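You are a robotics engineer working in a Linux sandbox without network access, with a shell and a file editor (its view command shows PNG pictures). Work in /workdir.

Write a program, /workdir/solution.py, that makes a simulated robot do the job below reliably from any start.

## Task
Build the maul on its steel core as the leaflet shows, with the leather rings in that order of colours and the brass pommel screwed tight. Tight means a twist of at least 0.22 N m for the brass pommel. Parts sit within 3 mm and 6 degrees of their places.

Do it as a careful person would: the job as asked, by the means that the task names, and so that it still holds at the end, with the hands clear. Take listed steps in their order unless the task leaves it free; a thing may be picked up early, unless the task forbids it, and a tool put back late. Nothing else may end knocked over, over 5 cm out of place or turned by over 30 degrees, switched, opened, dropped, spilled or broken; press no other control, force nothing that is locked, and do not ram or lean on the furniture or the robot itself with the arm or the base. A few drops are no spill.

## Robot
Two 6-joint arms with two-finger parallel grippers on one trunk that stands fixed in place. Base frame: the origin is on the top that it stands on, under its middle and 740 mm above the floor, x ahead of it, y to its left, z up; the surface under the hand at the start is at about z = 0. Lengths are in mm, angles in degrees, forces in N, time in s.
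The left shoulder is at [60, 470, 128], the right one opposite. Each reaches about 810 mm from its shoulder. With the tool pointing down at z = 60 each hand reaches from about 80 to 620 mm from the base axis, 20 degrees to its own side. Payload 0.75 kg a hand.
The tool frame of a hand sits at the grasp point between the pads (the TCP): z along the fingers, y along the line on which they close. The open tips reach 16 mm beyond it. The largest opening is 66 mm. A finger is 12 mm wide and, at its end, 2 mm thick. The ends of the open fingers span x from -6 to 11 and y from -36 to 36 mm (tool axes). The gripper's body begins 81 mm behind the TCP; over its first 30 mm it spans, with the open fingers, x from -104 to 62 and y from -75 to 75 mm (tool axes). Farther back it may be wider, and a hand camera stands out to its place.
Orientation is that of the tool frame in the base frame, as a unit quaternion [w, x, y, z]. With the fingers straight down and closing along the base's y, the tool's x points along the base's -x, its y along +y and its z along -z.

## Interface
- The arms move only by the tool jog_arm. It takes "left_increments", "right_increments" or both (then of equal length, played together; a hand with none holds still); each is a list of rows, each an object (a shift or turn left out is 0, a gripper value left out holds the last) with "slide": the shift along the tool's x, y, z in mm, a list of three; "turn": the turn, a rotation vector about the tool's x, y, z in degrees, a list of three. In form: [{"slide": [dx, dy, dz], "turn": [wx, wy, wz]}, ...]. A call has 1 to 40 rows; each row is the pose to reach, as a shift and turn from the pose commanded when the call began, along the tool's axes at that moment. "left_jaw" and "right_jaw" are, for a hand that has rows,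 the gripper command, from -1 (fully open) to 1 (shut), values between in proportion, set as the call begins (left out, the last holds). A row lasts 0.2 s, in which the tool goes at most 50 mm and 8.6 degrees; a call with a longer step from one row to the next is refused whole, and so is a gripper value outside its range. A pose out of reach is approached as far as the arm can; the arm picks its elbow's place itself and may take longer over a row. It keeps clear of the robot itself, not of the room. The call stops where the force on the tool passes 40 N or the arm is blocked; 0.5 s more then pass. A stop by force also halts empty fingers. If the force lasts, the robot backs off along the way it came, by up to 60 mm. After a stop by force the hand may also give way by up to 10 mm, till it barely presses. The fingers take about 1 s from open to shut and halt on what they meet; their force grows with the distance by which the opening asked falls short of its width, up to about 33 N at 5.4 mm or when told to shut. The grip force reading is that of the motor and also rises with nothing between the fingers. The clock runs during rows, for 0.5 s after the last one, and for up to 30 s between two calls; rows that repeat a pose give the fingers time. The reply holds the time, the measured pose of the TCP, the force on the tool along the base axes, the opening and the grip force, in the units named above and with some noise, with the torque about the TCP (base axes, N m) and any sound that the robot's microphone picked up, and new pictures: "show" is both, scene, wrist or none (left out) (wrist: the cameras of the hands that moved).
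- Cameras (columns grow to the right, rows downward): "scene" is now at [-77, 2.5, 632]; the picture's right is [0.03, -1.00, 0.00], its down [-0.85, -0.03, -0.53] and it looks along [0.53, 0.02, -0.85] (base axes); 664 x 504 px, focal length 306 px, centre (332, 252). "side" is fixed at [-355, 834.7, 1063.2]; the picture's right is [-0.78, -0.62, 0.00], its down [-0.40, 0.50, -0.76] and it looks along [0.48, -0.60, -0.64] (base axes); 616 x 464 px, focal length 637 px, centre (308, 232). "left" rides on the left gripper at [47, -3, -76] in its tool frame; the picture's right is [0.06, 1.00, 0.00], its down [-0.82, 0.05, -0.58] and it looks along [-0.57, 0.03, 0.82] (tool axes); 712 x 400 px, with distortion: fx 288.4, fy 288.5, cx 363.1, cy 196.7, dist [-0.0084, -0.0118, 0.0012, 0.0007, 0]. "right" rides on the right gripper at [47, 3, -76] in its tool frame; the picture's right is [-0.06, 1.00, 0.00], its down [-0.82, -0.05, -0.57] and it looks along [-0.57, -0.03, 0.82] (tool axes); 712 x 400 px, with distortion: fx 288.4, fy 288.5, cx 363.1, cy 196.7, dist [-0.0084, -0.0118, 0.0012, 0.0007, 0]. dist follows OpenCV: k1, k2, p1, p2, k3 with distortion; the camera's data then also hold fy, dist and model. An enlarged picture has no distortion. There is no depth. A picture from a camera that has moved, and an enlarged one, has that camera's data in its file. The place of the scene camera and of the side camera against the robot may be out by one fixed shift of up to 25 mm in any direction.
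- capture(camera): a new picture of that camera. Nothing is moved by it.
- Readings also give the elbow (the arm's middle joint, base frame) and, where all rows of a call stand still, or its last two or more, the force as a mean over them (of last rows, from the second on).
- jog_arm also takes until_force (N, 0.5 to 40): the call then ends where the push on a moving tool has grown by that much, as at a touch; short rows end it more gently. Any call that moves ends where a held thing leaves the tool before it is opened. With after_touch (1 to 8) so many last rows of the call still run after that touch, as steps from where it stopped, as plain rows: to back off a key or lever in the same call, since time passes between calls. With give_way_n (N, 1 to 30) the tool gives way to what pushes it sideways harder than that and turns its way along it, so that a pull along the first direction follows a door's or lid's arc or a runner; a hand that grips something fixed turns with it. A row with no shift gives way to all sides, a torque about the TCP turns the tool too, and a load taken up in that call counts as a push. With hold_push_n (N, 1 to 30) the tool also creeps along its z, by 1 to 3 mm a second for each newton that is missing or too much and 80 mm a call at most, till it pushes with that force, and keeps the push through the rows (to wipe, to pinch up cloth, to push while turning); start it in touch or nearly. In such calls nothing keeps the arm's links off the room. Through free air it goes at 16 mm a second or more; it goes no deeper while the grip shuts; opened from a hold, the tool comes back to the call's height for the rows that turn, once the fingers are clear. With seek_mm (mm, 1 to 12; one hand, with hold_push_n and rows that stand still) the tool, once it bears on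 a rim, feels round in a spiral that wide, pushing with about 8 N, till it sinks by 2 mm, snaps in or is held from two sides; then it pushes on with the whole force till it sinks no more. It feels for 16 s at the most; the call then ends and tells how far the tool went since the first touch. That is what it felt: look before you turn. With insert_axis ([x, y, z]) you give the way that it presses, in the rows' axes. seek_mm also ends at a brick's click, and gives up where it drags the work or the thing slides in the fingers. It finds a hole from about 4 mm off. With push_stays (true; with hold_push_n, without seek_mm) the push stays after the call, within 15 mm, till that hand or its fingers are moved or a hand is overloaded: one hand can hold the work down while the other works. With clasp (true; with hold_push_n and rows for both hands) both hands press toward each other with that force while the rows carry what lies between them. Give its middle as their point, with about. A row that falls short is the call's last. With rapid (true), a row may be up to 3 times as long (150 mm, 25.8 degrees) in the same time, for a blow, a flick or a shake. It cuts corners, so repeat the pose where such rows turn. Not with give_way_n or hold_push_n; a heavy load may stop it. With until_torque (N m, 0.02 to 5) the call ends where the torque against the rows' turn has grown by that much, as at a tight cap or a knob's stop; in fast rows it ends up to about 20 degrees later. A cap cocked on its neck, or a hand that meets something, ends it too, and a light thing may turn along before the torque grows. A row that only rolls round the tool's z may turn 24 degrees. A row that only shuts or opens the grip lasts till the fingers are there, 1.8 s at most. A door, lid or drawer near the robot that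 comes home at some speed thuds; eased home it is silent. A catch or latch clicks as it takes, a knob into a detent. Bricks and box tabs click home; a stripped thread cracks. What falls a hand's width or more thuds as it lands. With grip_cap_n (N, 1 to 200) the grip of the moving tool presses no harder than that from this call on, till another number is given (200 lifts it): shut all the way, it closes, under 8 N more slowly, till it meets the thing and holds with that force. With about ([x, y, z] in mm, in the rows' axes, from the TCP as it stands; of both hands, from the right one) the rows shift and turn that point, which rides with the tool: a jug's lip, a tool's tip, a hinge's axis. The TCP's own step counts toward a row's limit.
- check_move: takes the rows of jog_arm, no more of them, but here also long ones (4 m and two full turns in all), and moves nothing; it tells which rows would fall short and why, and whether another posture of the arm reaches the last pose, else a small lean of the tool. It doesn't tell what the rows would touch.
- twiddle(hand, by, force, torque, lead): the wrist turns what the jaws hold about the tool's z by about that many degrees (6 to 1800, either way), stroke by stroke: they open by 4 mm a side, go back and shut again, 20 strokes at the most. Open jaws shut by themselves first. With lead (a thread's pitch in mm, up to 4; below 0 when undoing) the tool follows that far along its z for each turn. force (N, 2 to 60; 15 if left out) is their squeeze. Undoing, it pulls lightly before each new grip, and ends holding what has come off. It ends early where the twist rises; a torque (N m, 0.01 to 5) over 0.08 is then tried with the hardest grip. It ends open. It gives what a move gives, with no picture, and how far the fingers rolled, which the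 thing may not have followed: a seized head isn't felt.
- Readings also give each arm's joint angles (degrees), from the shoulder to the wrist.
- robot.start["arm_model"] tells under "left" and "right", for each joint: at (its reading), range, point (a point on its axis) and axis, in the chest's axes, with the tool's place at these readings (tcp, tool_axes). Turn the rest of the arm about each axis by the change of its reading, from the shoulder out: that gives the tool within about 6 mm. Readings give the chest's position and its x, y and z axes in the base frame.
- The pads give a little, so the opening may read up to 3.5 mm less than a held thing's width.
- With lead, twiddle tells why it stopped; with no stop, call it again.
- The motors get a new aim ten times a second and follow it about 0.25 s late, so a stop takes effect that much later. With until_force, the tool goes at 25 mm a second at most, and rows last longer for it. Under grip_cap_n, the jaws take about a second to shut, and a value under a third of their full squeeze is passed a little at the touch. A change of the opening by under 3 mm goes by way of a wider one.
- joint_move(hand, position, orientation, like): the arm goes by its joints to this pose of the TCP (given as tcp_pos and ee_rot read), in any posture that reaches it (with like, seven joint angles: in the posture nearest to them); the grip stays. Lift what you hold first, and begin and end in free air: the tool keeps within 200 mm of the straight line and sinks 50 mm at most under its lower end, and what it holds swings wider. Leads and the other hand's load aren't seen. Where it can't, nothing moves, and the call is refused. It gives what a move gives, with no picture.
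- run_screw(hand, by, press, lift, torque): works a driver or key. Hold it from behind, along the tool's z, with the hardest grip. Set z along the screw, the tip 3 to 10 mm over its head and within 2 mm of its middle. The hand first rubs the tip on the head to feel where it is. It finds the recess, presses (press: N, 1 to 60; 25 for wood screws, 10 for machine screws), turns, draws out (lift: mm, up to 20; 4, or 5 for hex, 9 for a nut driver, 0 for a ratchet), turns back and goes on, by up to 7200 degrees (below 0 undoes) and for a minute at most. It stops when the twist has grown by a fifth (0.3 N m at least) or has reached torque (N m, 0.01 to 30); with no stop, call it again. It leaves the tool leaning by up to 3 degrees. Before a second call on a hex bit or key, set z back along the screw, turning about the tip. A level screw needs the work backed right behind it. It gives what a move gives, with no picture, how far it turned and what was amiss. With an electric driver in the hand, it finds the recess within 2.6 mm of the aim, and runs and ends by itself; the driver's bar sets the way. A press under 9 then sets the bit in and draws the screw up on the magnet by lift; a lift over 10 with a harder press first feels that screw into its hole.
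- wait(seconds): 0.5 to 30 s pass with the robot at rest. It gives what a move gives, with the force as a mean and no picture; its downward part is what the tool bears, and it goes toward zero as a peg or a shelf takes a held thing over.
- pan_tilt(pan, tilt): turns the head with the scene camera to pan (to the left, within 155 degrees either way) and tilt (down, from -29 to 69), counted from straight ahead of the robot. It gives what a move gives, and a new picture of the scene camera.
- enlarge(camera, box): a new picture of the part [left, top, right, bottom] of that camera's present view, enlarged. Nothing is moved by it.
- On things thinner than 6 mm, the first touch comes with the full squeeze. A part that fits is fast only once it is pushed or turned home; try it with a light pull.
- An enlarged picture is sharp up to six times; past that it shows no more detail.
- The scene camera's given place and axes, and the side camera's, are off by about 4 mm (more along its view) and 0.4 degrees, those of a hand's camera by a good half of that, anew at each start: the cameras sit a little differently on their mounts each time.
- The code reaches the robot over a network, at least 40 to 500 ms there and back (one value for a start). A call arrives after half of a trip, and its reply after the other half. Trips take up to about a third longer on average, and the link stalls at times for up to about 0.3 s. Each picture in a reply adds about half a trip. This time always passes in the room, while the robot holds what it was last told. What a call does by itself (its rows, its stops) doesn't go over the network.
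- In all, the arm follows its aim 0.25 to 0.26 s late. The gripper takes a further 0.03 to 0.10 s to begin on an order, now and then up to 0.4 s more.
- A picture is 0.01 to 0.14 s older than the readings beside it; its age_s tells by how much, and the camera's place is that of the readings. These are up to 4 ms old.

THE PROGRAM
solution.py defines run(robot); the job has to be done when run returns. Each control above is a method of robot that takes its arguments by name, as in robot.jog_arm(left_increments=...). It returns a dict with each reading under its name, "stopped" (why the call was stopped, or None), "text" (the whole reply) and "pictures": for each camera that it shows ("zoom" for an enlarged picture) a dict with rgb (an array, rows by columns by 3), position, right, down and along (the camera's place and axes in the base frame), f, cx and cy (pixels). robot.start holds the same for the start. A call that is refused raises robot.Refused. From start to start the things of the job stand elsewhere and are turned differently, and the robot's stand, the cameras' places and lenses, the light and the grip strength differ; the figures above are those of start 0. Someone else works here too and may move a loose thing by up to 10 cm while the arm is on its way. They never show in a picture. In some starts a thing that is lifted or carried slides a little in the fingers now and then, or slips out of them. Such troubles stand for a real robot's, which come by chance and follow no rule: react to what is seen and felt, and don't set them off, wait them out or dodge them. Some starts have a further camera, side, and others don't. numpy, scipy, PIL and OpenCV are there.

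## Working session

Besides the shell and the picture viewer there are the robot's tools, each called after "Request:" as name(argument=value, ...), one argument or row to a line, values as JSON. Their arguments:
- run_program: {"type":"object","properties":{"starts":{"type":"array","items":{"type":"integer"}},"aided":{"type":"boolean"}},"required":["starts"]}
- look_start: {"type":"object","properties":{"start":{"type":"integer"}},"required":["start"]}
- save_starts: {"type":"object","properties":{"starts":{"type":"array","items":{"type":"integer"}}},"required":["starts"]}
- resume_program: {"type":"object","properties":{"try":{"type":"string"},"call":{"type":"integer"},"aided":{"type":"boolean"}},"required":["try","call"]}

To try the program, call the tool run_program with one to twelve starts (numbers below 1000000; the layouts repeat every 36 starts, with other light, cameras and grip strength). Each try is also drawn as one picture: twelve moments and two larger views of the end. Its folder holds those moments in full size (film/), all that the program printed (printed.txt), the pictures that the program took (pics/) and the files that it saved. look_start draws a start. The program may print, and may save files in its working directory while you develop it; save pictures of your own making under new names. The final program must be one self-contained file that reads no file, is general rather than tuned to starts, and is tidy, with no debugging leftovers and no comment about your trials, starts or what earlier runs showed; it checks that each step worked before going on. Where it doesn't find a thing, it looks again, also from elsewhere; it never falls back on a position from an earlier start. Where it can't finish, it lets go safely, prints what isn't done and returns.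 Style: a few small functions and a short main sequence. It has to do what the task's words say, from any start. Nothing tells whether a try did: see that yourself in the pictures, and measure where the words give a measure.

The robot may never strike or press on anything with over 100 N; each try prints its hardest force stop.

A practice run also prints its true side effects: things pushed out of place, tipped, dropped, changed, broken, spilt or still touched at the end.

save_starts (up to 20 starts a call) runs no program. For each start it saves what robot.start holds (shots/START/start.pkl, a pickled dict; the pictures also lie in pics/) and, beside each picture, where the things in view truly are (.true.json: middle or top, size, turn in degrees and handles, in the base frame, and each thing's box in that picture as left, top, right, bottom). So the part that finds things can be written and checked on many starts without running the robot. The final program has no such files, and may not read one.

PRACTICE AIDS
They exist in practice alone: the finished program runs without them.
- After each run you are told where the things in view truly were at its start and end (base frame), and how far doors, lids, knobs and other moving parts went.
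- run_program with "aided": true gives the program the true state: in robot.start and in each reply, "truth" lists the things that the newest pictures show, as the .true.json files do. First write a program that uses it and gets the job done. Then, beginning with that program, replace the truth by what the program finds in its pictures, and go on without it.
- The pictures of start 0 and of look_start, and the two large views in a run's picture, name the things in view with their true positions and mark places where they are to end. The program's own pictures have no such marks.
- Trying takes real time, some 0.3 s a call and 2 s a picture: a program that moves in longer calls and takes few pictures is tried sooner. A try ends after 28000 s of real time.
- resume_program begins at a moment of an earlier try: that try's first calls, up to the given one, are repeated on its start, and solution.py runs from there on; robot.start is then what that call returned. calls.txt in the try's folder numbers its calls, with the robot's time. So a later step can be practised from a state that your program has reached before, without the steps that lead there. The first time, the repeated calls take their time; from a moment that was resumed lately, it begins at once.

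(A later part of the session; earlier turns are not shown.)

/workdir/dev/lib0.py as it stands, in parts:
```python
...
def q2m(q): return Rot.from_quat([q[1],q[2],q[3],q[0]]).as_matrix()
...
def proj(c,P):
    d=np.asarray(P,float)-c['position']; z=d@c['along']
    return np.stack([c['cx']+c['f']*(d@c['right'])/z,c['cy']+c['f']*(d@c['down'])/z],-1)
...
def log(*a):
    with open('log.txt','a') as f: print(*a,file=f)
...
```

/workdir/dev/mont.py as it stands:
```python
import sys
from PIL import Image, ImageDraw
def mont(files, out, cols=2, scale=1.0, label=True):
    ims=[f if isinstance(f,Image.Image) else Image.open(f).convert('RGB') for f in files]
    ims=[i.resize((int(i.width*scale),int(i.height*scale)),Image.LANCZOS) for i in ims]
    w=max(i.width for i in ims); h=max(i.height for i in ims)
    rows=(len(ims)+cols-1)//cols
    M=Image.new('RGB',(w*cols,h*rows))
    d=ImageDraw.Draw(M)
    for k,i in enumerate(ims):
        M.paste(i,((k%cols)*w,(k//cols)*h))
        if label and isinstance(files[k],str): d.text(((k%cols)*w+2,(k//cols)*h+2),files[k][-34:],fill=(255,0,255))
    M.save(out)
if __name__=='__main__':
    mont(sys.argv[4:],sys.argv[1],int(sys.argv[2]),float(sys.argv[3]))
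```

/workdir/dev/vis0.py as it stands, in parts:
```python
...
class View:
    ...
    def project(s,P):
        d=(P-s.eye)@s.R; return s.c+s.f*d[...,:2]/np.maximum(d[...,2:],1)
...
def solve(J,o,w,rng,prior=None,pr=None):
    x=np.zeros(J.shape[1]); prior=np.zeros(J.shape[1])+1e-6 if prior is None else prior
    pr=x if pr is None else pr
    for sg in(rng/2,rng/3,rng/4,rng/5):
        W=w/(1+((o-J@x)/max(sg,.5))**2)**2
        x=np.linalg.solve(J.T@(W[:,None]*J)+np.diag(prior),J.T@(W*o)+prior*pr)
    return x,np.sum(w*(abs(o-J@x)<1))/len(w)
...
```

Request:
run_program(
  starts=[3,6],
  aided=true,
)

```text
start 3: the program ran to its end; ended at 47 s after 24 calls; force stops 0; side effects: none; picture: runs/006_start3/film.png
truly, at the start (base frame, mm): maul head middle [345.0, 162.0, 47.0], turned 45.0 degrees; brass guard middle [254.0, -188.0, 19.0], turned 121.0 degrees; leather grip ring middle [228.0, -259.0, 9.0], turned -119.0 degrees; leather grip ring middle [492.0, 27.0, 9.0], turned -17.0 degrees; leather grip ring middle [281.0, -29.0, 21.0], turned 68.0 degrees; leather grip ring middle [428.0, 97.0, 21.0], turned -132.0 degrees; leather grip ring middle [507.0, -119.0, 9.0], turned 115.0 degrees; leather grip ring middle [298.0, 89.0, 21.0], turned 147.0 degrees; ferrule middle [283.0, 253.0, 17.0], turned -126.0 degrees; brass pommel middle [215.0, -59.0, 11.0], turned 9.0 degrees; maul core middle [360.0, 5.0, 122.0], turned -90.0 degrees; maul kit board middle [360.0, 5.0, 12.0], turned -90.0 degrees; leaflet middle [612.0, 288.0, 133.0], turned -92.0 degrees; polishing cloth middle [354.0, 483.0, 15.0], its own corners [[396.0, 429.0, 1.0], [434.0, 554.0, 1.0], [428.0, 555.0, 1.0], [255.0, 512.0, 1.0]], 36% lying open
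truly, at the end (base frame, mm): maul head middle [345.0, 162.0, 47.0], turned 45.0 degrees; brass guard middle [254.0, -188.0, 19.0], turned 121.0 degrees; leather grip ring middle [228.0, -259.0, 9.0], turned -119.0 degrees; leather grip ring middle [492.0, 27.0, 9.0], turned -17.0 degrees; leather grip ring middle [281.0, -29.0, 21.0], turned 68.0 degrees; leather grip ring middle [428.0, 97.0, 21.0], turned -132.0 degrees; leather grip ring middle [507.0, -119.0, 9.0], turned 115.0 degrees; leather grip ring middle [298.0, 89.0, 21.0], turned 147.0 degrees; ferrule middle [283.0, 253.0, 17.0], turned -126.0 degrees; brass pommel middle [215.0, -59.0, 11.0], turned 9.0 degrees; maul core middle [360.0, 5.0, 122.0], turned -90.0 degrees; maul kit board middle [360.0, 5.0, 12.0], turned -90.0 degrees; polishing cloth middle [381.0, -499.0, 15.0], its own corners [[456.0, -494.0, 1.0], [381.0, -450.0, 8.0], [242.0, -444.0, 1.0], [408.0, -573.0, 1.0]], 32% lying open; leaflet middle [612.0, 288.0, 133.0], turned -92.0 degrees; polishing cloth middle [354.0, 483.0, 15.0], its own corners [[396.0, 429.0, 1.0], [434.0, 554.0, 1.0], [428.0, 555.0, 1.0], [255.0, 512.0, 1.0]], 36% lying open

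start 6: the program ran to its end; ended at 46 s after 24 calls; force stops 0; side effects: none; picture: runs/006_start6/film.png
truly, at the start (base frame, mm): maul head middle [388.0, 138.0, 47.0], turned 125.0 degrees; brass guard middle [157.0, -208.0, 7.0], turned -151.0 degrees; leather grip ring middle [310.0, -130.0, 21.0], turned -143.0 degrees; leather grip ring middle [226.0, -43.0, 21.0], turned 154.0 degrees; leather grip ring middle [451.0, -135.0, 9.0], turned -25.0 degrees; leather grip ring middle [440.0, -37.0, 9.0], turned 95.0 degrees; leather grip ring middle [175.0, -127.0, 9.0], turned 131.0 degrees; leather grip ring middle [418.0, 30.0, 21.0], turned -37.0 degrees; ferrule middle [163.0, 231.0, 5.0], turned 172.0 degrees; brass pommel middle [376.0, -190.0, 23.0], turned 132.0 degrees; maul core middle [310.0, -45.0, 122.0], turned -90.0 degrees; maul kit board middle [310.0, -45.0, 12.0], turned -90.0 degrees; leaflet middle [578.0, 319.0, 133.0], turned -88.0 degrees; polishing cloth middle [305.0, 433.0, 15.0], its own corners [[346.0, 379.0, 1.0], [384.0, 504.0, 1.0], [378.0, 505.0, 1.0], [206.0, 461.0, 1.0]], 36% lying open
truly, at the end (base frame, mm): maul head middle [388.0, 138.0, 47.0], turned 125.0 degrees; brass guard middle [157.0, -208.0, 7.0], turned -151.0 degrees; leather grip ring middle [310.0, -130.0, 21.0], turned -143.0 degrees; leather grip ring middle [226.0, -43.0, 21.0], turned 154.0 degrees; leather grip ring middle [451.0, -135.0, 9.0], turned -25.0 degrees; leather grip ring middle [440.0, -37.0, 9.0], turned 95.0 degrees; leather grip ring middle [175.0, -127.0, 9.0], turned 131.0 degrees; leather grip ring middle [418.0, 30.0, 21.0], turned -37.0 degrees; ferrule middle [163.0, 231.0, 5.0], turned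 172.0 degrees; brass pommel middle [376.0, -190.0, 23.0], turned 132.0 degrees; maul core middle [310.0, -45.0, 122.0], turned -90.0 degrees; maul kit board middle [310.0, -45.0, 12.0], turned -90.0 degrees; polishing cloth middle [331.0, -549.0, 15.0], its own corners [[405.0, -544.0, 1.0], [331.0, -500.0, 8.0], [192.0, -494.0, 1.0], [358.0, -623.0, 1.0]], 32% lying open; leaflet middle [578.0, 319.0, 133.0], turned -88.0 degrees; polishing cloth middle [305.0, 433.0, 15.0], its own corners [[346.0, 379.0, 1.0], [384.0, 504.0, 1.0], [378.0, 505.0, 1.0], [206.0, 461.0, 1.0]], 36% lying open
```

```bash
cd /workdir; cat runs/006_*/log.txt
```

```text
start  0.0 [  0.00   0.00   0.00   0.00   0.00   0.00] [  0.33  -0.09  -0.29   0.14  -0.19  -0.02] 
fast   5.0 [ -0.00  -1.36   0.63   0.24  -0.61  -0.27] [ -0.09  -0.65  -5.61  -0.11  -3.78  -0.03] 
[ 56.52   3.74  78.57   0.31  62.69  -0.53] [56.5, 5.1, 0.0, 78.0, 0.1, 63.2, -0.4] [ 56.52   5.10  77.95   0.07  63.30  -0.26]
-      6.2 [ -0.30  -1.23  -0.67   0.16  -0.09  -0.48] [ -0.16   3.69   2.98   0.12   1.07   0.09] 
+      7.5 [ -0.16   0.65   0.31   0.61   0.08  -0.26] [ -0.54  -2.29  -2.70  -0.18  -1.37   0.01] 
+hold  9.1 [ -0.01   0.81   0.21   0.61   0.43  -0.06] [ -0.58  -2.76  -2.81  -0.32  -1.18  -0.10] 
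-hold  10.8 [ -0.24  -0.95  -0.93   0.21  -0.20  -0.36] [  0.55   3.53   2.58   0.33   0.68   0.10] 
-slow  13.2 [ -0.08  -1.03  -0.62  -0.04  -0.34  -0.11] [  0.76   2.73   1.69   0.23   0.46  -0.03] 
+step  14.2 [  0.08   1.01   0.09   0.48   0.46  -0.05] [  0.19  -2.46  -2.56  -0.03  -1.16  -0.08] 
fast   19.9 [ -0.24  -0.58   0.45  -0.52  -0.38   0.13] [ -0.22  -0.02  -4.33   0.02  -2.06   0.05] 
[ 32.31 -22.22 141.05  -0.40  26.17   0.61] [32.4, -21.6, 0.0, 140.6, 0.4, 26.5, 0.1] [ 32.55 -21.65 140.60   0.13  26.56   0.48]
-      21.1 [ -0.09  -0.57  -0.77  -0.56  -0.05   0.02] [  0.63   3.39   3.84   0.09   1.47  -0.08] 
+      22.3 [  0.78   1.09  -0.01  -1.75   0.61   2.28] [ -0.10  -1.89  -2.54  -0.19  -1.13  -0.15] 
+hold  24.0 [  0.43   1.08  -0.04  -0.92   0.57   1.32] [ -0.36  -2.00  -2.47  -0.24  -1.05  -0.12] 
-hold  25.6 [ -0.02  -0.52  -0.75  -0.60   0.25   0.37] [ -0.27   3.00   2.97  -0.01   0.83   0.06] 
-slow  28.1 [  0.03  -0.37  -0.82  -0.85   0.22   0.43] [  0.77   2.56   2.37   0.15   0.91  -0.04] 
+step  29.2 [ -0.17   0.91   0.21  -0.00   0.58  -0.11] [ -0.18  -2.10  -2.66  -0.18  -1.11  -0.11] 
fast   34.2 [  0.17  -0.25  -0.65  -0.01   0.44   0.01] [ -0.29   2.15   2.63  -0.57  -0.07  -0.02] 
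[ 47.29 -24.32 137.54  16.88  53.03 -51.28] [47.2, -24.0, 0.0, 138.2, 16.8, 52.6, -51.2] [ 47.13 -24.07 138.19  16.89  52.59 -51.29]
-      35.4 [ -0.38  -0.19  -1.02  -0.13   0.31  -0.52] [  0.14   2.57   2.72  -0.05   0.61   0.12] 
+      36.7 [  0.15   1.05   0.29   0.17   0.49   0.30] [ -0.34  -1.61  -2.50  -0.05  -1.00  -0.11] 
+hold  38.3 [  0.08   1.10   0.08   0.19   0.75   0.54] [ -0.25  -1.27  -2.17   0.04  -0.91  -0.09] 
-hold  40.0 [ -0.27  -0.24  -0.52   0.15  -0.07  -0.27] [  0.13   2.18   1.97  -0.02   0.23   0.09] 
-slow  42.4 [ -0.07  -0.40  -0.64   0.05  -0.19   0.03] [  0.33   2.53   2.42  -0.13   0.34  -0.02] 
+step  43.4 [  0.02   1.09   0.20   0.43   0.71  -0.05] [ -0.40  -1.64  -2.51  -0.10  -0.97  -0.13] 
jmove  44.3 [ -0.25   0.05  -0.89  -0.08  -0.21  -0.46] [  0.43   1.15   4.18  -0.21   2.33   0.08] 
-      45.5 [ -0.30  -1.34  -0.75   0.08  -0.22  -0.60] [  0.07   2.39   2.42  -0.08   0.51   0.09] 
+      46.7 [  0.01   0.22   0.07   0.36   0.21  -0.02] [ -0.18  -1.63  -2.14   0.07  -0.71  -0.07] 
start  0.0 [  0.00   0.00   0.00   0.00   0.00   0.00] [ -0.29  -0.48  -0.37  -0.14  -0.00  -0.01] 
fast   5.6 [ -0.21  -1.42   0.45   0.31  -0.47  -0.49] [  0.32  -0.84  -6.15   0.10  -4.08  -0.01] 
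[ 56.52   3.74  78.57   0.31  62.69  -0.53] [56.7, 5.1, 0.0, 78.2, 0.0, 63.1, -0.1] [ 56.73   5.16  78.12  -0.00  63.16  -0.04]
-      6.8 [ -0.34  -1.61  -0.42  -0.03  -0.43  -0.49] [  0.40   4.35   3.53   0.29   1.24   0.06] 
+      8.0 [  0.17   0.36   0.37   0.19   0.12   0.41] [ -0.08  -2.61  -3.58  -0.15  -1.93  -0.09] 
+hold  9.6 [ -0.01   0.88   0.20   0.40   0.21  -0.08] [  0.02  -3.15  -3.02  -0.02  -1.17  -0.05] 
-hold  11.1 [ -0.20  -1.09  -0.28  -0.00  -0.60  -0.38] [  0.80   3.94   3.97   0.40   1.58   0.06] 
-slow  13.5 [ -0.04  -1.25  -0.94  -0.20  -0.13  -0.11] [  0.50   3.89   2.74   0.18   0.82  -0.00] 
+step  14.5 [  0.14   0.97  -0.23   0.21   0.60   0.43] [  0.09  -2.17  -2.78  -0.10  -1.46  -0.12] 
fast   20.1 [  0.17  -0.81   0.50  -1.43  -0.29   1.34] [ -0.05   0.15  -4.04   0.09  -2.05   0.05] 
[ 32.31 -22.22 141.05  -0.40  26.17   0.61] [32.0, -21.4, 0.0, 140.5, 1.3, 26.5, -1.1] [ 32.14 -21.42 140.56   1.03  26.46  -0.73]
-      21.3 [  0.12  -0.74  -0.59  -1.30  -0.37   0.76] [  0.74   3.28   3.51   0.10   1.26  -0.07] 
+      22.4 [  0.49   1.18  -0.25  -1.26   0.62   1.73] [ -0.08  -2.18  -2.62  -0.17  -0.96  -0.14] 
+hold  24.0 [  0.10   1.22   0.01  -0.53   0.05   0.26] [ -0.35  -1.49  -1.68  -0.10  -0.70  -0.01] 
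-hold  25.6 [ -0.16  -0.37  -0.57  -0.88  -0.54   0.38] [  0.18   3.07   2.97   0.24   1.07   0.16] 
-slow  28.0 [  0.14  -0.75  -0.75  -1.38  -0.07   0.99] [  0.34   3.26   3.26   0.04   1.14  -0.04] 
+step  29.0 [  0.42   0.59   0.52  -0.93   0.48   1.03] [ -0.04  -2.28  -3.01  -0.11  -1.26  -0.11] 
fast   34.0 [  0.76  -0.52  -0.71  -0.34   0.35   0.80] [ -0.26   2.29   2.50  -0.56  -0.35  -0.03] 
[ 47.29 -24.32 137.54  16.88  53.03 -51.28] [46.6, -23.8, 0.0, 138.2, 17.1, 52.7, -51.9] [ 46.53 -23.80 138.24  17.22  52.68 -52.08]
-      35.2 [  0.00  -0.51  -0.82  -0.52  -0.31   0.24] [  0.08   2.42   2.49  -0.04   0.56   0.14] 
+      36.3 [  0.36   0.91   0.31   0.07   0.42   0.73] [ -0.12  -1.67  -2.57   0.11  -1.02  -0.09] 
+hold  37.9 [  0.34   0.88   0.32  -0.16   0.03   0.30] [ -0.01  -1.03  -0.75   0.20  -0.17   0.02] 
-hold  39.5 [  0.03  -0.58  -0.54  -0.36  -0.16   0.17] [  0.27   2.52   2.69  -0.05   0.46   0.07] 
-slow  41.9 [  0.07  -0.60  -0.54  -0.39  -0.38   0.21] [ -0.20   2.54   2.76  -0.31   0.48   0.05] 
+step  42.9 [  0.53   0.69   0.56   0.03   0.21   0.93] [ -0.21  -1.50  -2.00  -0.04  -0.72  -0.11] 
jmove  43.7 [ -0.23  -0.45  -0.41   0.00  -0.36  -0.01] [  0.23   0.77   1.79   0.01   1.07   0.08] 
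-      44.9 [  0.06  -1.33  -0.87  -0.40  -0.38   0.32] [  0.24   2.61   2.92  -0.05   0.67   0.09] 
+      46.0 [ -0.06   0.23   0.11   0.37   0.27  -0.00] [ -0.11  -1.69  -2.04   0.02  -0.64  -0.10] 
```

```bash
cd /workdir/dev; cat > t1.py <<'EOF'
import pickle,json
from vis0 import *
from mont import mont
from PIL import Image
from scipy.optimize import least_squares
ims=[]
for s in range(20):
    d=pickle.load(open(f'../shots/{s}/start.pkl','rb'))
    th=[t for t in json.load(open(f'../shots/{s}/pics/000_scene.true.json'))['things'] if t['name'] in('brass guard','leather grip ring','ferrule')]
    c=d['pictures']['scene']; P=np.array([t['centre'] for t in th]); B=np.array([t['box'] for t in th]); uv=(B[:,:2]+B[:,2:])/2
    r=least_squares(lambda x:(proj(dict(c,position=c['position']+x),P)-uv).ravel(),np.zeros(3))
    out=[s,r.x,np.abs(r.fun).max().round(1)]
    for h in('left','right'):
        c=d['pictures'][h]; p=np.array(d[h+'_tcp_pos']);R=q2m(d[h+'_ee_rot'])
        out+=[R.T@(c['position']-p),R.T@c['along']*100]
        if s<8:
            v=View(c); 
            for sg in(-1,1):
                Q=p+np.array([[x,sg*33,z] for x,z in((-6,16),(0,16),(6,16),(0,0))])@R.T
                u=v.project(Q); m=u[1].astype(int)
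                im=cv2.resize(c['rgb'][m[1]-30:m[1]+50,m[0]-35:m[0]+35],None,fx=3,fy=3,interpolation=cv2.INTER_CUBIC)
                im=(255*(im/255.)**.6).astype(np.uint8)
                for w in u: cv2.circle(im,tuple(((w-m+[35.5,30.5])*3).astype(int)),2,(255,0,255),-1)
                ims.append(Image.fromarray(im))
    print(*out)
mont(ims,'../tmp/a.png',8,1)
EOF
python3 t1.py
```

```text
0 [-1. 12. -1.] 0.9 [ 47.4  -3.3 -75.7] [-57.4   3.3  81.8] [ 46.8   3.7 -75.1] [-57.3  -3.5  81.9]
1 [ 13.5  12.9 -10. ] 0.6 [ 47.2  -2.4 -76. ] [-57.3   3.5  81.8] [ 46.1   2.8 -75.3] [-57.4  -3.6  81.8]
2 [-14.    3.4   3.1] 1.0 [ 46.8  -3.7 -75.8] [-57.5   3.6  81.8] [ 47.5   3.3 -75.3] [-57.5  -3.5  81.7]
3 [17.8 -9.3  0.8] 0.6 [ 46.9  -1.9 -75.5] [-57.4   3.6  81.8] [ 46.7   2.  -74.7] [-57.7  -3.5  81.6]
4 [ 7.7 15.1  0.5] 1.2 [ 47.8  -2.8 -75.9] [-57.4   3.4  81.8] [ 46.3   3.3 -75.6] [-57.3  -3.6  81.9]
5 [-9.6 -4.3  9.7] 0.6 [ 46.2  -3.2 -75.8] [-57.4   3.5  81.8] [ 47.7   3.6 -75. ] [-57.3  -3.6  81.8]
6 [12.3  0.4 -7.8] 0.8 [ 47.1  -1.8 -75.6] [-57.3   3.5  81.9] [ 46.5   2.1 -74.9] [-57.5  -3.5  81.8]
7 [-14.4  -6.4   5.1] 1.0 [ 46.4  -2.9 -75.7] [-57.3   3.4  81.9] [ 47.8   2.7 -75.5] [-57.4  -3.4  81.8]
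8 [12.3  4.3 -8.7] 0.4 [ 47.3  -1.9 -75.6] [-57.4   3.3  81.8] [ 46.2   2.3 -75.4] [-57.4  -3.6  81.8]
9 [19.4  4.8  0.3] 1.0 [ 47.3  -2.1 -75.7] [-57.6   3.5  81.7] [ 46.2   2.2 -75.3] [-57.4  -3.5  81.8]
10 [-17.9  -1.1  -5.6] 1.1 [ 47.1  -3.2 -75.7] [-57.4   3.3  81.8] [ 47.7   3.7 -75.1] [-57.4  -3.5  81.8]
11 [10.8 15.   1.8] 0.8 [ 47.7  -2.4 -75.5] [-57.3   3.3  81.9] [ 45.9   2.9 -75.4] [-57.3  -3.7  81.9]
12 [-13.3  -0.8  -3.8] 0.5 [ 46.8  -3.7 -75.9] [-57.5   3.5  81.7] [ 47.7   3.4 -74.9] [-57.4  -3.4  81.8]
13 [13.6 11.7  4.6] 1.4 [ 47.4  -2.2 -75.7] [-57.2   3.5  81.9] [ 45.8   2.7 -75.3] [-57.2  -3.4  82. ]
14 [ 9.6 21.3 -4.7] 1.3 [ 47.3  -2.3 -76. ] [-57.3   3.5  81.9] [ 46.1   2.7 -75.4] [-57.4  -3.4  81.8]
15 [  7.7 -13.5   2.8] 1.4 [ 46.6  -2.8 -75.6] [-57.4   3.6  81.8] [ 47.3   2.3 -74.9] [-57.5  -3.2  81.8]
16 [ -6.9 -12.3  -1.5] 0.4 [ 46.5  -3.5 -75.8] [-57.2   3.7  82. ] [ 47.8   3.  -75.4] [-57.1  -3.2  82. ]
17 [ 12.1 -14.2   1.1] 2.2 [ 46.5  -2.2 -75.7] [-57.3   3.5  81.9] [ 46.8   1.8 -75.1] [-57.3  -3.4  81.9]
18 [12.1 22.9  1.2] 0.6 [ 47.8  -2.4 -75.8] [-57.5   3.4  81.8] [ 46.5   3.  -75. ] [-57.5  -3.5  81.8]
19 [-11.5 -14.    2.1] 0.5 [ 46.5  -2.8 -75.4] [-57.4   3.3  81.8] [ 47.7   2.5 -75.4] [-57.5  -3.6  81.7]
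```

View /workdir/tmp/a.png

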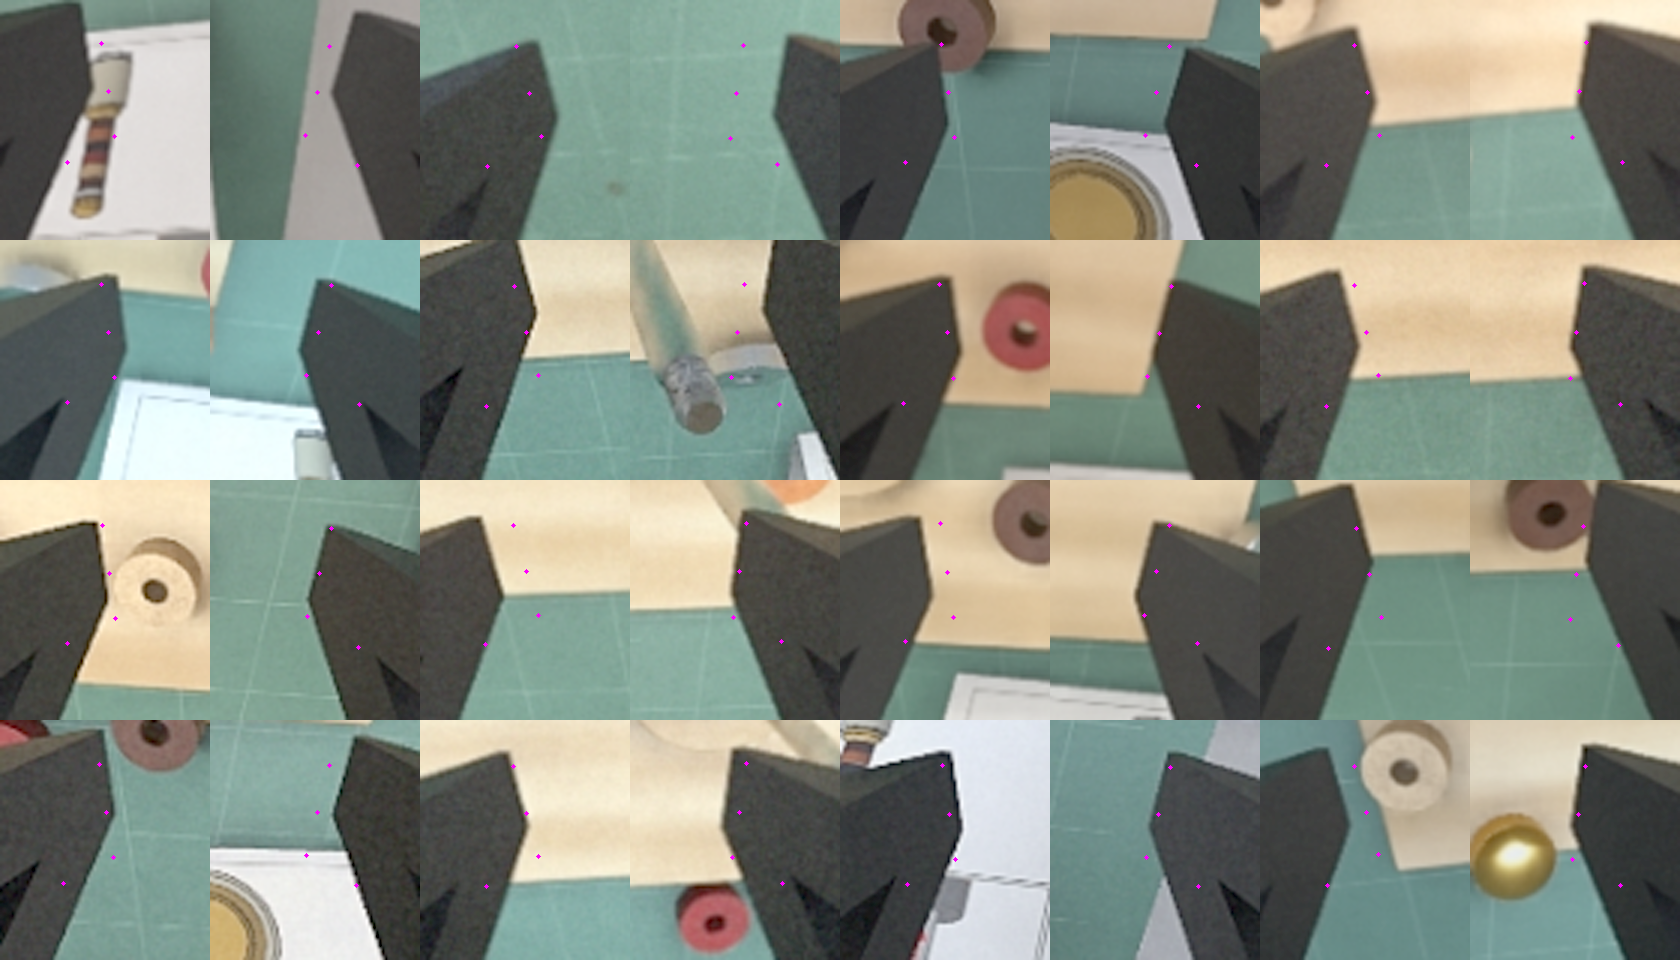

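```bash
mkdir -p /workdir/src && cd /workdir/src && cat > 10_base.py <<'EOF'
"""Builds the stacked leather maul on its steel core.

The head camera reads the leaflet and finds the parts. A hand takes each part,
centres it over the core with two cameras and slides it down. The pommel is
screwed on in strokes round the core. Lengths are in mm, angles in degrees.
"""
import itertools
from dataclasses import dataclass, field, replace

import cv2
import numpy as np
from scipy.optimize import linear_sum_assignment
from scipy.spatial.transform import Rotation

norm = np.linalg.norm
UP = np.array([0.0, 0.0, 1.0])


class Setback(Exception):
    """A step did not work out."""


# ---------------------------------------------------------------- geometry

def unit(v):
    return v / (norm(v, axis=-1, keepdims=True) + 1e-12)


def frame(place=(0, 0, 0), turn=(0, 0, 0)):
    """4 x 4 poses from places and rotation vectors."""
    place, turn = np.broadcast_arrays(np.asarray(place, float), np.asarray(turn, float))
    pose = np.tile(np.eye(4), place.shape[:-1] + (1, 1))
    pose[..., :3, :3] = Rotation.from_rotvec(turn.copy(), degrees=True).as_matrix()
    pose[..., :3, 3] = place
    return pose


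def spin(axis, angle):
    return frame(turn=np.multiply.outer(angle, np.eye(3)["xyz".index(axis)]))


def at(pose):
    return pose[..., :3, 3]


def axis_of(pose):
    return pose[..., :3, 2]


def turn_of(pose):
    return Rotation.from_matrix(pose[..., :3, :3]).as_rotvec(degrees=True)


def carry(pose, points):
    """Points given in the pose's axes, in base axes."""
    return points @ np.swapaxes(pose[..., :3, :3], -1, -2) + at(pose)[..., None, :]


def nudge(pose, shift=(0, 0, 0), turn=(0, 0, 0)):
    """The pose turned about its own origin and shifted, both in base axes."""
    return frame(at(pose) + shift, turn) @ frame(-at(pose)) @ pose


def swing(a, b):
    """The shortest turn from direction a to direction b."""
    normal = np.cross(a, b)
    return unit(normal) * np.degrees(np.arctan2(norm(normal), a @ b))


def bearing(v):
    return np.degrees(np.arctan2(v[..., 1], v[..., 0]))


inv = np.linalg.inv
EOF
cat > 20_shapes.py <<'EOF'


# ------------------------------------------------------------------ shapes

class Turned:
    """A round part: its profile as (radius, height) from below, and its bore."""

    def __init__(self, name, profile, bores=(0, 0), either_way=False):
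        self.name, self.bores, self.either_way = name, bores, either_way
        self.profile = np.array(profile, float)
        self.radius, self.half = self.profile.max(axis=0)
        sides = np.diff(self.profile, axis=0)
        self.normals = np.vstack([(0, -1), unit(sides[:, ::-1] * (1, -1)), (0, 1)])

    def edges(self, eye, count):
        """Points and directions of the edges seen from eye, in the part's axes."""
        angle = (np.arange(count) + 0.5) * 2 * np.pi / count
        out = np.c_[np.cos(angle), np.sin(angle), 0 * angle]
        along = out[:, [1, 0, 2]] * (-1, 1, 0)
        corners = np.vstack([self.profile[:1], self.profile])
        level = (self.normals * (corners - (0, eye[2]))).sum(axis=1)
        facing = np.outer(self.normals[:, 0], out @ eye) > level[:, None]
        found = []
        for i, (r, z) in enumerate(self.profile):
            sharp = self.normals[i] @ self.normals[i + 1] < 0.87
            seen = facing[i] | facing[i + 1] if sharp else facing[i] ^ facing[i + 1]
            found.append((r * out[seen] + z * UP, along[seen]))
        for end in (0, -1):
            if self.bores[end] and facing[end, 0]:
                found.append((self.bores[end] * out[::2] + self.profile[end, 1] * UP, along[::2]))
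        for i, (low, high) in enumerate(zip(self.profile, self.profile[1:]), 1):
            cosine = level[i] / (self.normals[i, 0] * norm(eye[:2]) + 1e-9)
            steps = round(norm(high - low) * count / (5 * max(self.radius, 10)))
            if abs(cosine) < 1 and steps:
                for a in np.arctan2(eye[1], eye[0]) + np.arccos(cosine) * np.array([-1, 1]):
                    plane = np.array([(np.cos(a), np.sin(a), 0), UP])
                    found.append(line(low @ plane, high @ plane, steps))
        return [np.vstack(column) for column in zip(*found)]


class Wire:
    """A thing known by its straight edges, given as chains of corners."""

    def __init__(self, name, *chains):
        self.name = name
        self.lines = [pair for chain in chains for pair in itertools.pairwise(np.array(chain, float))]

    def edges(self, eye, count):
        return [np.vstack(column) for column in zip(*(line(a, b, count // 2) for a, b in self.lines))]


def line(a, b, count):
    share = (np.arange(count)[:, None] + 0.5) / count
    return a + share * (b - a), np.tile(unit(b - a), (count, 1))


@dataclass(eq=False)
class Thing:
    shape: object
    pose: np.ndarray
    score: float = 0.0
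    colour: np.ndarray = field(default_factory=lambda: np.zeros(3))


BORE = (5.6, 5.6)
HEAD = Turned("head", [(24.5, -35), (26.5, -33), (26.5, 33), (24.5, 35)], BORE, True)
GUARD = Turned("brass guard", [(21, -7), (21, 0), (16, 7)], BORE)
RING = Turned("leather ring", [(16, -8.3), (16, 8.3)], BORE, True)
FERRULE = Turned("ferrule", [(16.5, -4.6), (16.5, 4.6)], BORE, True)
POMMEL = Turned("brass pommel", [(17.7, -11), (17.7, 3), (14, 7), (9, 9.5), (3, 11)], (4.5, 0))
CORE = Turned("core", [(5, -208), (5, -17), (4, -13.5), (4, -2), (3, 0)])
FINGERS = Wire("fingertips", *(np.array([(12, 43, -4), (7, 35.5, 16), (7, 34, 16), (-2.5, 34, 16), (-10, 35.5, -4)])
                               * (1, side, 1) for side in (-1, 1)))
EOF
cat > 30_view.py <<'EOF'


# ------------------------------------------------------------------ seeing

class View:
    """A picture, the pose of its camera and its colour gradients."""

    def __init__(self, rgb, pose, focal, centre):
        self.rgb, self.pose, self.focal, self.centre = rgb, pose, focal, np.asarray(centre)
        self.size = np.array(rgb.shape[1::-1])
        tone = np.log(rgb.astype(np.float32) + 40)
        self.slopes = [cv2.Sobel(cv2.GaussianBlur(tone, (0, 0), 0.9), -1, *d) / 8 for d in ((1, 0), (0, 1))]

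    def shrunk(self, factor):
        rgb = cv2.resize(self.rgb, None, fx=factor, fy=factor, interpolation=cv2.INTER_AREA)
        return View(rgb, self.pose, self.focal * factor, self.centre * factor)

    def depth(self, points):
        return (points - at(self.pose)) @ axis_of(self.pose)

    def pixels(self, points):
        local = (points - at(self.pose)) @ self.pose[:3, :3]
        return self.centre - 0.5 + self.focal * local[..., :2] / np.maximum(local[..., 2:], 1)

    def colours(self, points):
        return sample(self.rgb, self.pixels(points))

    def outline(self, thing, count=60):
        """The thing's edge points in this picture, their pixels and their normals there."""
        points, ways = thing.shape.edges(carry(inv(thing.pose), at(self.pose))[0], count)
        points, ahead = carry(thing.pose, points), carry(thing.pose, points + 0.1 * ways)
        pixels = self.pixels(points)
        normals = unit(self.pixels(ahead) - pixels)[:, ::-1] * (-1, 1)
        return points, pixels, normals

    def contrast(self, pixels, normals):
        """From 0 to 1, how clear an edge crosses each pixel square to its normal."""
        du, dv = (sample(slope, pixels) for slope in self.slopes)
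        nu, nv = normals[..., :1].astype(np.float32), normals[..., 1:].astype(np.float32)
        excess = np.maximum(norm(du * nu + dv * nv, axis=-1) - 1.5 * norm(du * nv - dv * nu, axis=-1), 0)
        return excess / (excess + 0.015)


def sample(image, pixels):
    grid = pixels.astype(np.float32).reshape(len(pixels), -1, 2)
    return cv2.remap(image, grid, None, cv2.INTER_LINEAR).reshape(*pixels.shape[:-1], -1)


def search(view, guesses, reach, grain):
    """Each guess slid across the picture to its best match, best first.

    reach is how far it may slide and grain the size of a step, both in mm.
    """
    depth = view.depth(at(guesses[0].pose))
    view = view.shrunk(min(1, depth / view.focal / grain))
    span = int(reach * view.focal / depth) + 1
    grid = np.dstack(np.meshgrid(*map(np.arange, view.size)))
    angles = np.arange(12) * np.pi / 12
    maps = np.array([np.pad(view.contrast(grid, np.array([np.cos(a), np.sin(a)])), 2 * span + 1) for a in angles])
    windows = np.lib.stride_tricks.sliding_window_view(maps, (2 * span + 1,) * 2, axis=(1, 2))
    found = []
    for guess in guesses:
        _, pixels, normals = view.outline(guess, 32)
        u, v = np.clip(np.round(pixels) + span + 1, 0, view.size + 2 * span + 1).astype(int).T
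        scores = windows[np.round(bearing(normals) / 15).astype(int) % 12, v, u].mean(axis=0)
        _, score, _, best = cv2.minMaxLoc(scores)
        shift = view.pose[:3, :2] @ (np.array(best) - span) * view.depth(at(guess.pose)) / view.focal
        found.append(replace(guess, pose=nudge(guess.pose, shift), score=score))
    return sorted(found, key=lambda thing: -thing.score)


def edge_offsets(view, thing, reach):
    """For each edge point: its pixel's rates with the pose, the offset to the nearest edge, and a weight."""
    points, pixels, normals = view.outline(thing)
    steps = np.linspace(-reach, reach, 25)
    contrast = view.contrast(pixels[:, None] + steps[:, None] * normals[:, None], normals[:, None])
    peaks = contrast[:, 1:-1] * (contrast[:, 1:-1] >= np.maximum(contrast[:, 2:], contrast[:, :-2]))
    peaks *= np.exp(-0.7 * (steps[1:-1] / reach) ** 2)
    offsets = steps[1 + peaks.argmax(axis=1)]
    moves = [*np.eye(3), *(np.radians(np.cross(a, points - at(thing.pose))) for a in np.eye(3))]
    rates = np.array([((view.pixels(points + 0.01 * m) - pixels) * normals).sum(axis=1) * 100 for m in moves]).T
    inside = ((pixels > 0) & (pixels < view.size)).all(axis=1)
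    return rates[inside], offsets[inside], peaks.max(axis=1)[inside]


def fit(views, thing, slack=(20, 20, 20, 20, 20, 20), reaches=(8, 6, 4, 3, 2, 2)):
    """The thing moved until its outline lies on the edges in all views.

    slack is the doubt in its given place (mm) and turn (degrees), along the base axes.
    """
    stiffness, total = 3 / np.square(slack), np.zeros(6)
    for reach in reaches:
        rates, offsets, weights = map(np.concatenate, zip(*(edge_offsets(v, thing, reach) for v in views)))
        step = np.zeros(6)
        for spread in reach / np.array([1.5, 2, 3]):
            trust = weights / (1 + ((offsets - rates @ step) / spread) ** 2) ** 2
            step = np.linalg.solve(rates.T * trust @ rates + np.diag(stiffness),
                                   rates.T * trust @ offsets - stiffness * total)
        total += step
        score = weights[abs(offsets - rates @ step) < 1.2].sum() / max(len(weights), 40)
        thing = replace(thing, pose=nudge(thing.pose, step[:3], step[3:]), score=score)
    return thing


def best(things):
    return max(things, key=lambda thing: thing.score)


def at_depths(view, thing, shifts):
    """Copies of the thing, moved along the line of sight."""
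    sight = unit(at(thing.pose) - at(view.pose))
    return [replace(thing, pose=nudge(thing.pose, sight * shift)) for shift in shifts]
EOF
cd ../dev; cat > dv.py <<'EOF'
"offline helpers"
import glob,pickle,json,sys
for f in sorted(glob.glob('/workdir/src/[0-8]*.py')): exec(compile(open(f).read(),f,'exec'))
from mont import mont
from PIL import Image
np.set_printoptions(precision=1,suppress=True,linewidth=200)
def campose(p):
    T=np.eye(4); T[:3]=np.array([p['right'],p['down'],p['along'],p['position']]).T; return T
def mkview(p,shift=(0,0,0)):
    rgb=p['rgb']
    if 'dist' in p:
        K=np.array([[p['f'],0,p['cx']-.5],[0,p['f'],p['cy']-.5],[0,0,1]]); rgb=cv2.undistort(rgb,K,np.array(p['dist']))
    return View(rgb,nudge(campose(p),shift),p['f'],(p['cx'],p['cy']))
def loadpic(f):
    p=json.load(open(f[:-4]+'.json')); p['rgb']=np.array(Image.open(f).convert('RGB')); return p
def toolpose(s,h):
    T=frame(s[h+'_tcp_pos']); T[:3,:3]=Rotation.from_quat(np.roll(s[h+'_ee_rot'],-1)).as_matrix(); return T
def draw(view,things,text='',im=None,k=1):
    im=view.rgb.copy() if im is None else im
    if k!=1: im=cv2.resize(im,None,fx=k,fy=k,interpolation=cv2.INTER_CUBIC)
    for t,col in zip(things,itertools.cycle([(255,0,255),(0,255,255),(255,255,0)])):
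        for u,v in (view.outline(t,40)[1]+.5)*k-.5:
            if 0<=u<im.shape[1]-1 and 0<=v<im.shape[0]-1: cv2.circle(im,(int(u*16),int(v*16)),10,col,-1,cv2.LINE_AA,4)
    cv2.putText(im,text,(3,14),0,.5,(0,0,0),3); cv2.putText(im,text,(3,14),0,.5,(255,255,0),1)
    return Image.fromarray(im)
EOF
cat > t1.py <<'EOF'
from dv import *
V=[]
for s in range(20):
    d=pickle.load(open(f'../shots/{s}/start.pkl','rb'))
    for h in('left','right'):
        v=mkview(d['pictures'][h]); v.pose=inv(toolpose(d,h))@v.pose; V.append(v)
def model(p): 
    ch=[]
    for side in(-1,1):
        ch+=[np.array([(12,p[0],-4),(7,p[1],16)])*(1,side,1),np.array([(7,p[2],16),(-2.5,p[3],16)])*(1,side,1),np.array([(-2.5,p[4],16),(-10,p[5],-4)])*(1,side,1)]
    return Wire('f',*ch)
p=np.array([43,35.5,34,34,34,35.5])
for it in range(5):
    F=[best(fit([v],g,(5,5,5,.3,.3,.3),(4,3,2,2)) for g in search(v,at_depths(v,Thing(model(p),np.eye(4)),(-6,-4,-2,0,2,4,6)),9,.6)[:2]) for v in V]
    S=np.array([at(f.pose) for f in F]); m=S.mean(0)
    A=[];B=[]
    for v,f in zip(V,F):
        r,o,w=edge_offsets(v,f,3); P,u,n=v.outline(f)
        J=np.array([((v.outline(replace(f,shape=model(p+e*.1)))[1]-u)*n).sum(1)*10 for e in np.eye(6)]).T
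        A.append(J*w[:,None]);B.append((o+r[:,:3]@m)*w)
    p=p+np.linalg.lstsq(np.vstack(A),np.concatenate(B),rcond=None)[0]
    print(p,m,S.std(0),np.round([min(f.score for f in F),np.mean([f.score for f in F])],2).tolist())
k=np.argsort([f.score for f in F])[[0,1,2,20]]
mont([draw(V[i],[F[i]],k=2).crop((300,180,1150,450)) for i in k],'../tmp/a.png',2,1)
EOF
python3 t1.py
```

```text
[45.  39.8 33.2 33.2 33.6 35.7] [0.1 0.3 2.1] [2.4 1.4 2.7] [0.8299999833106995, 0.8899999856948853]
[44.5 39.3 33.2 33.2 33.6 35.7] [-0.1  0.3 -0.1] [2.4 1.4 2.6] [0.8700000047683716, 0.9300000071525574]
[44.5 39.3 33.2 33.2 33.6 35.7] [-0.   0.3  0. ] [2.4 1.4 2.6] [0.8700000047683716, 0.9399999976158142]
[44.5 39.3 33.2 33.2 33.6 35.7] [-0.   0.3  0. ] [2.4 1.4 2.6] [0.8799999952316284, 0.9399999976158142]
[44.5 39.3 33.2 33.2 33.6 35.7] [-0.   0.3  0. ] [2.4 1.4 2.6] [0.8799999952316284, 0.9399999976158142]
```

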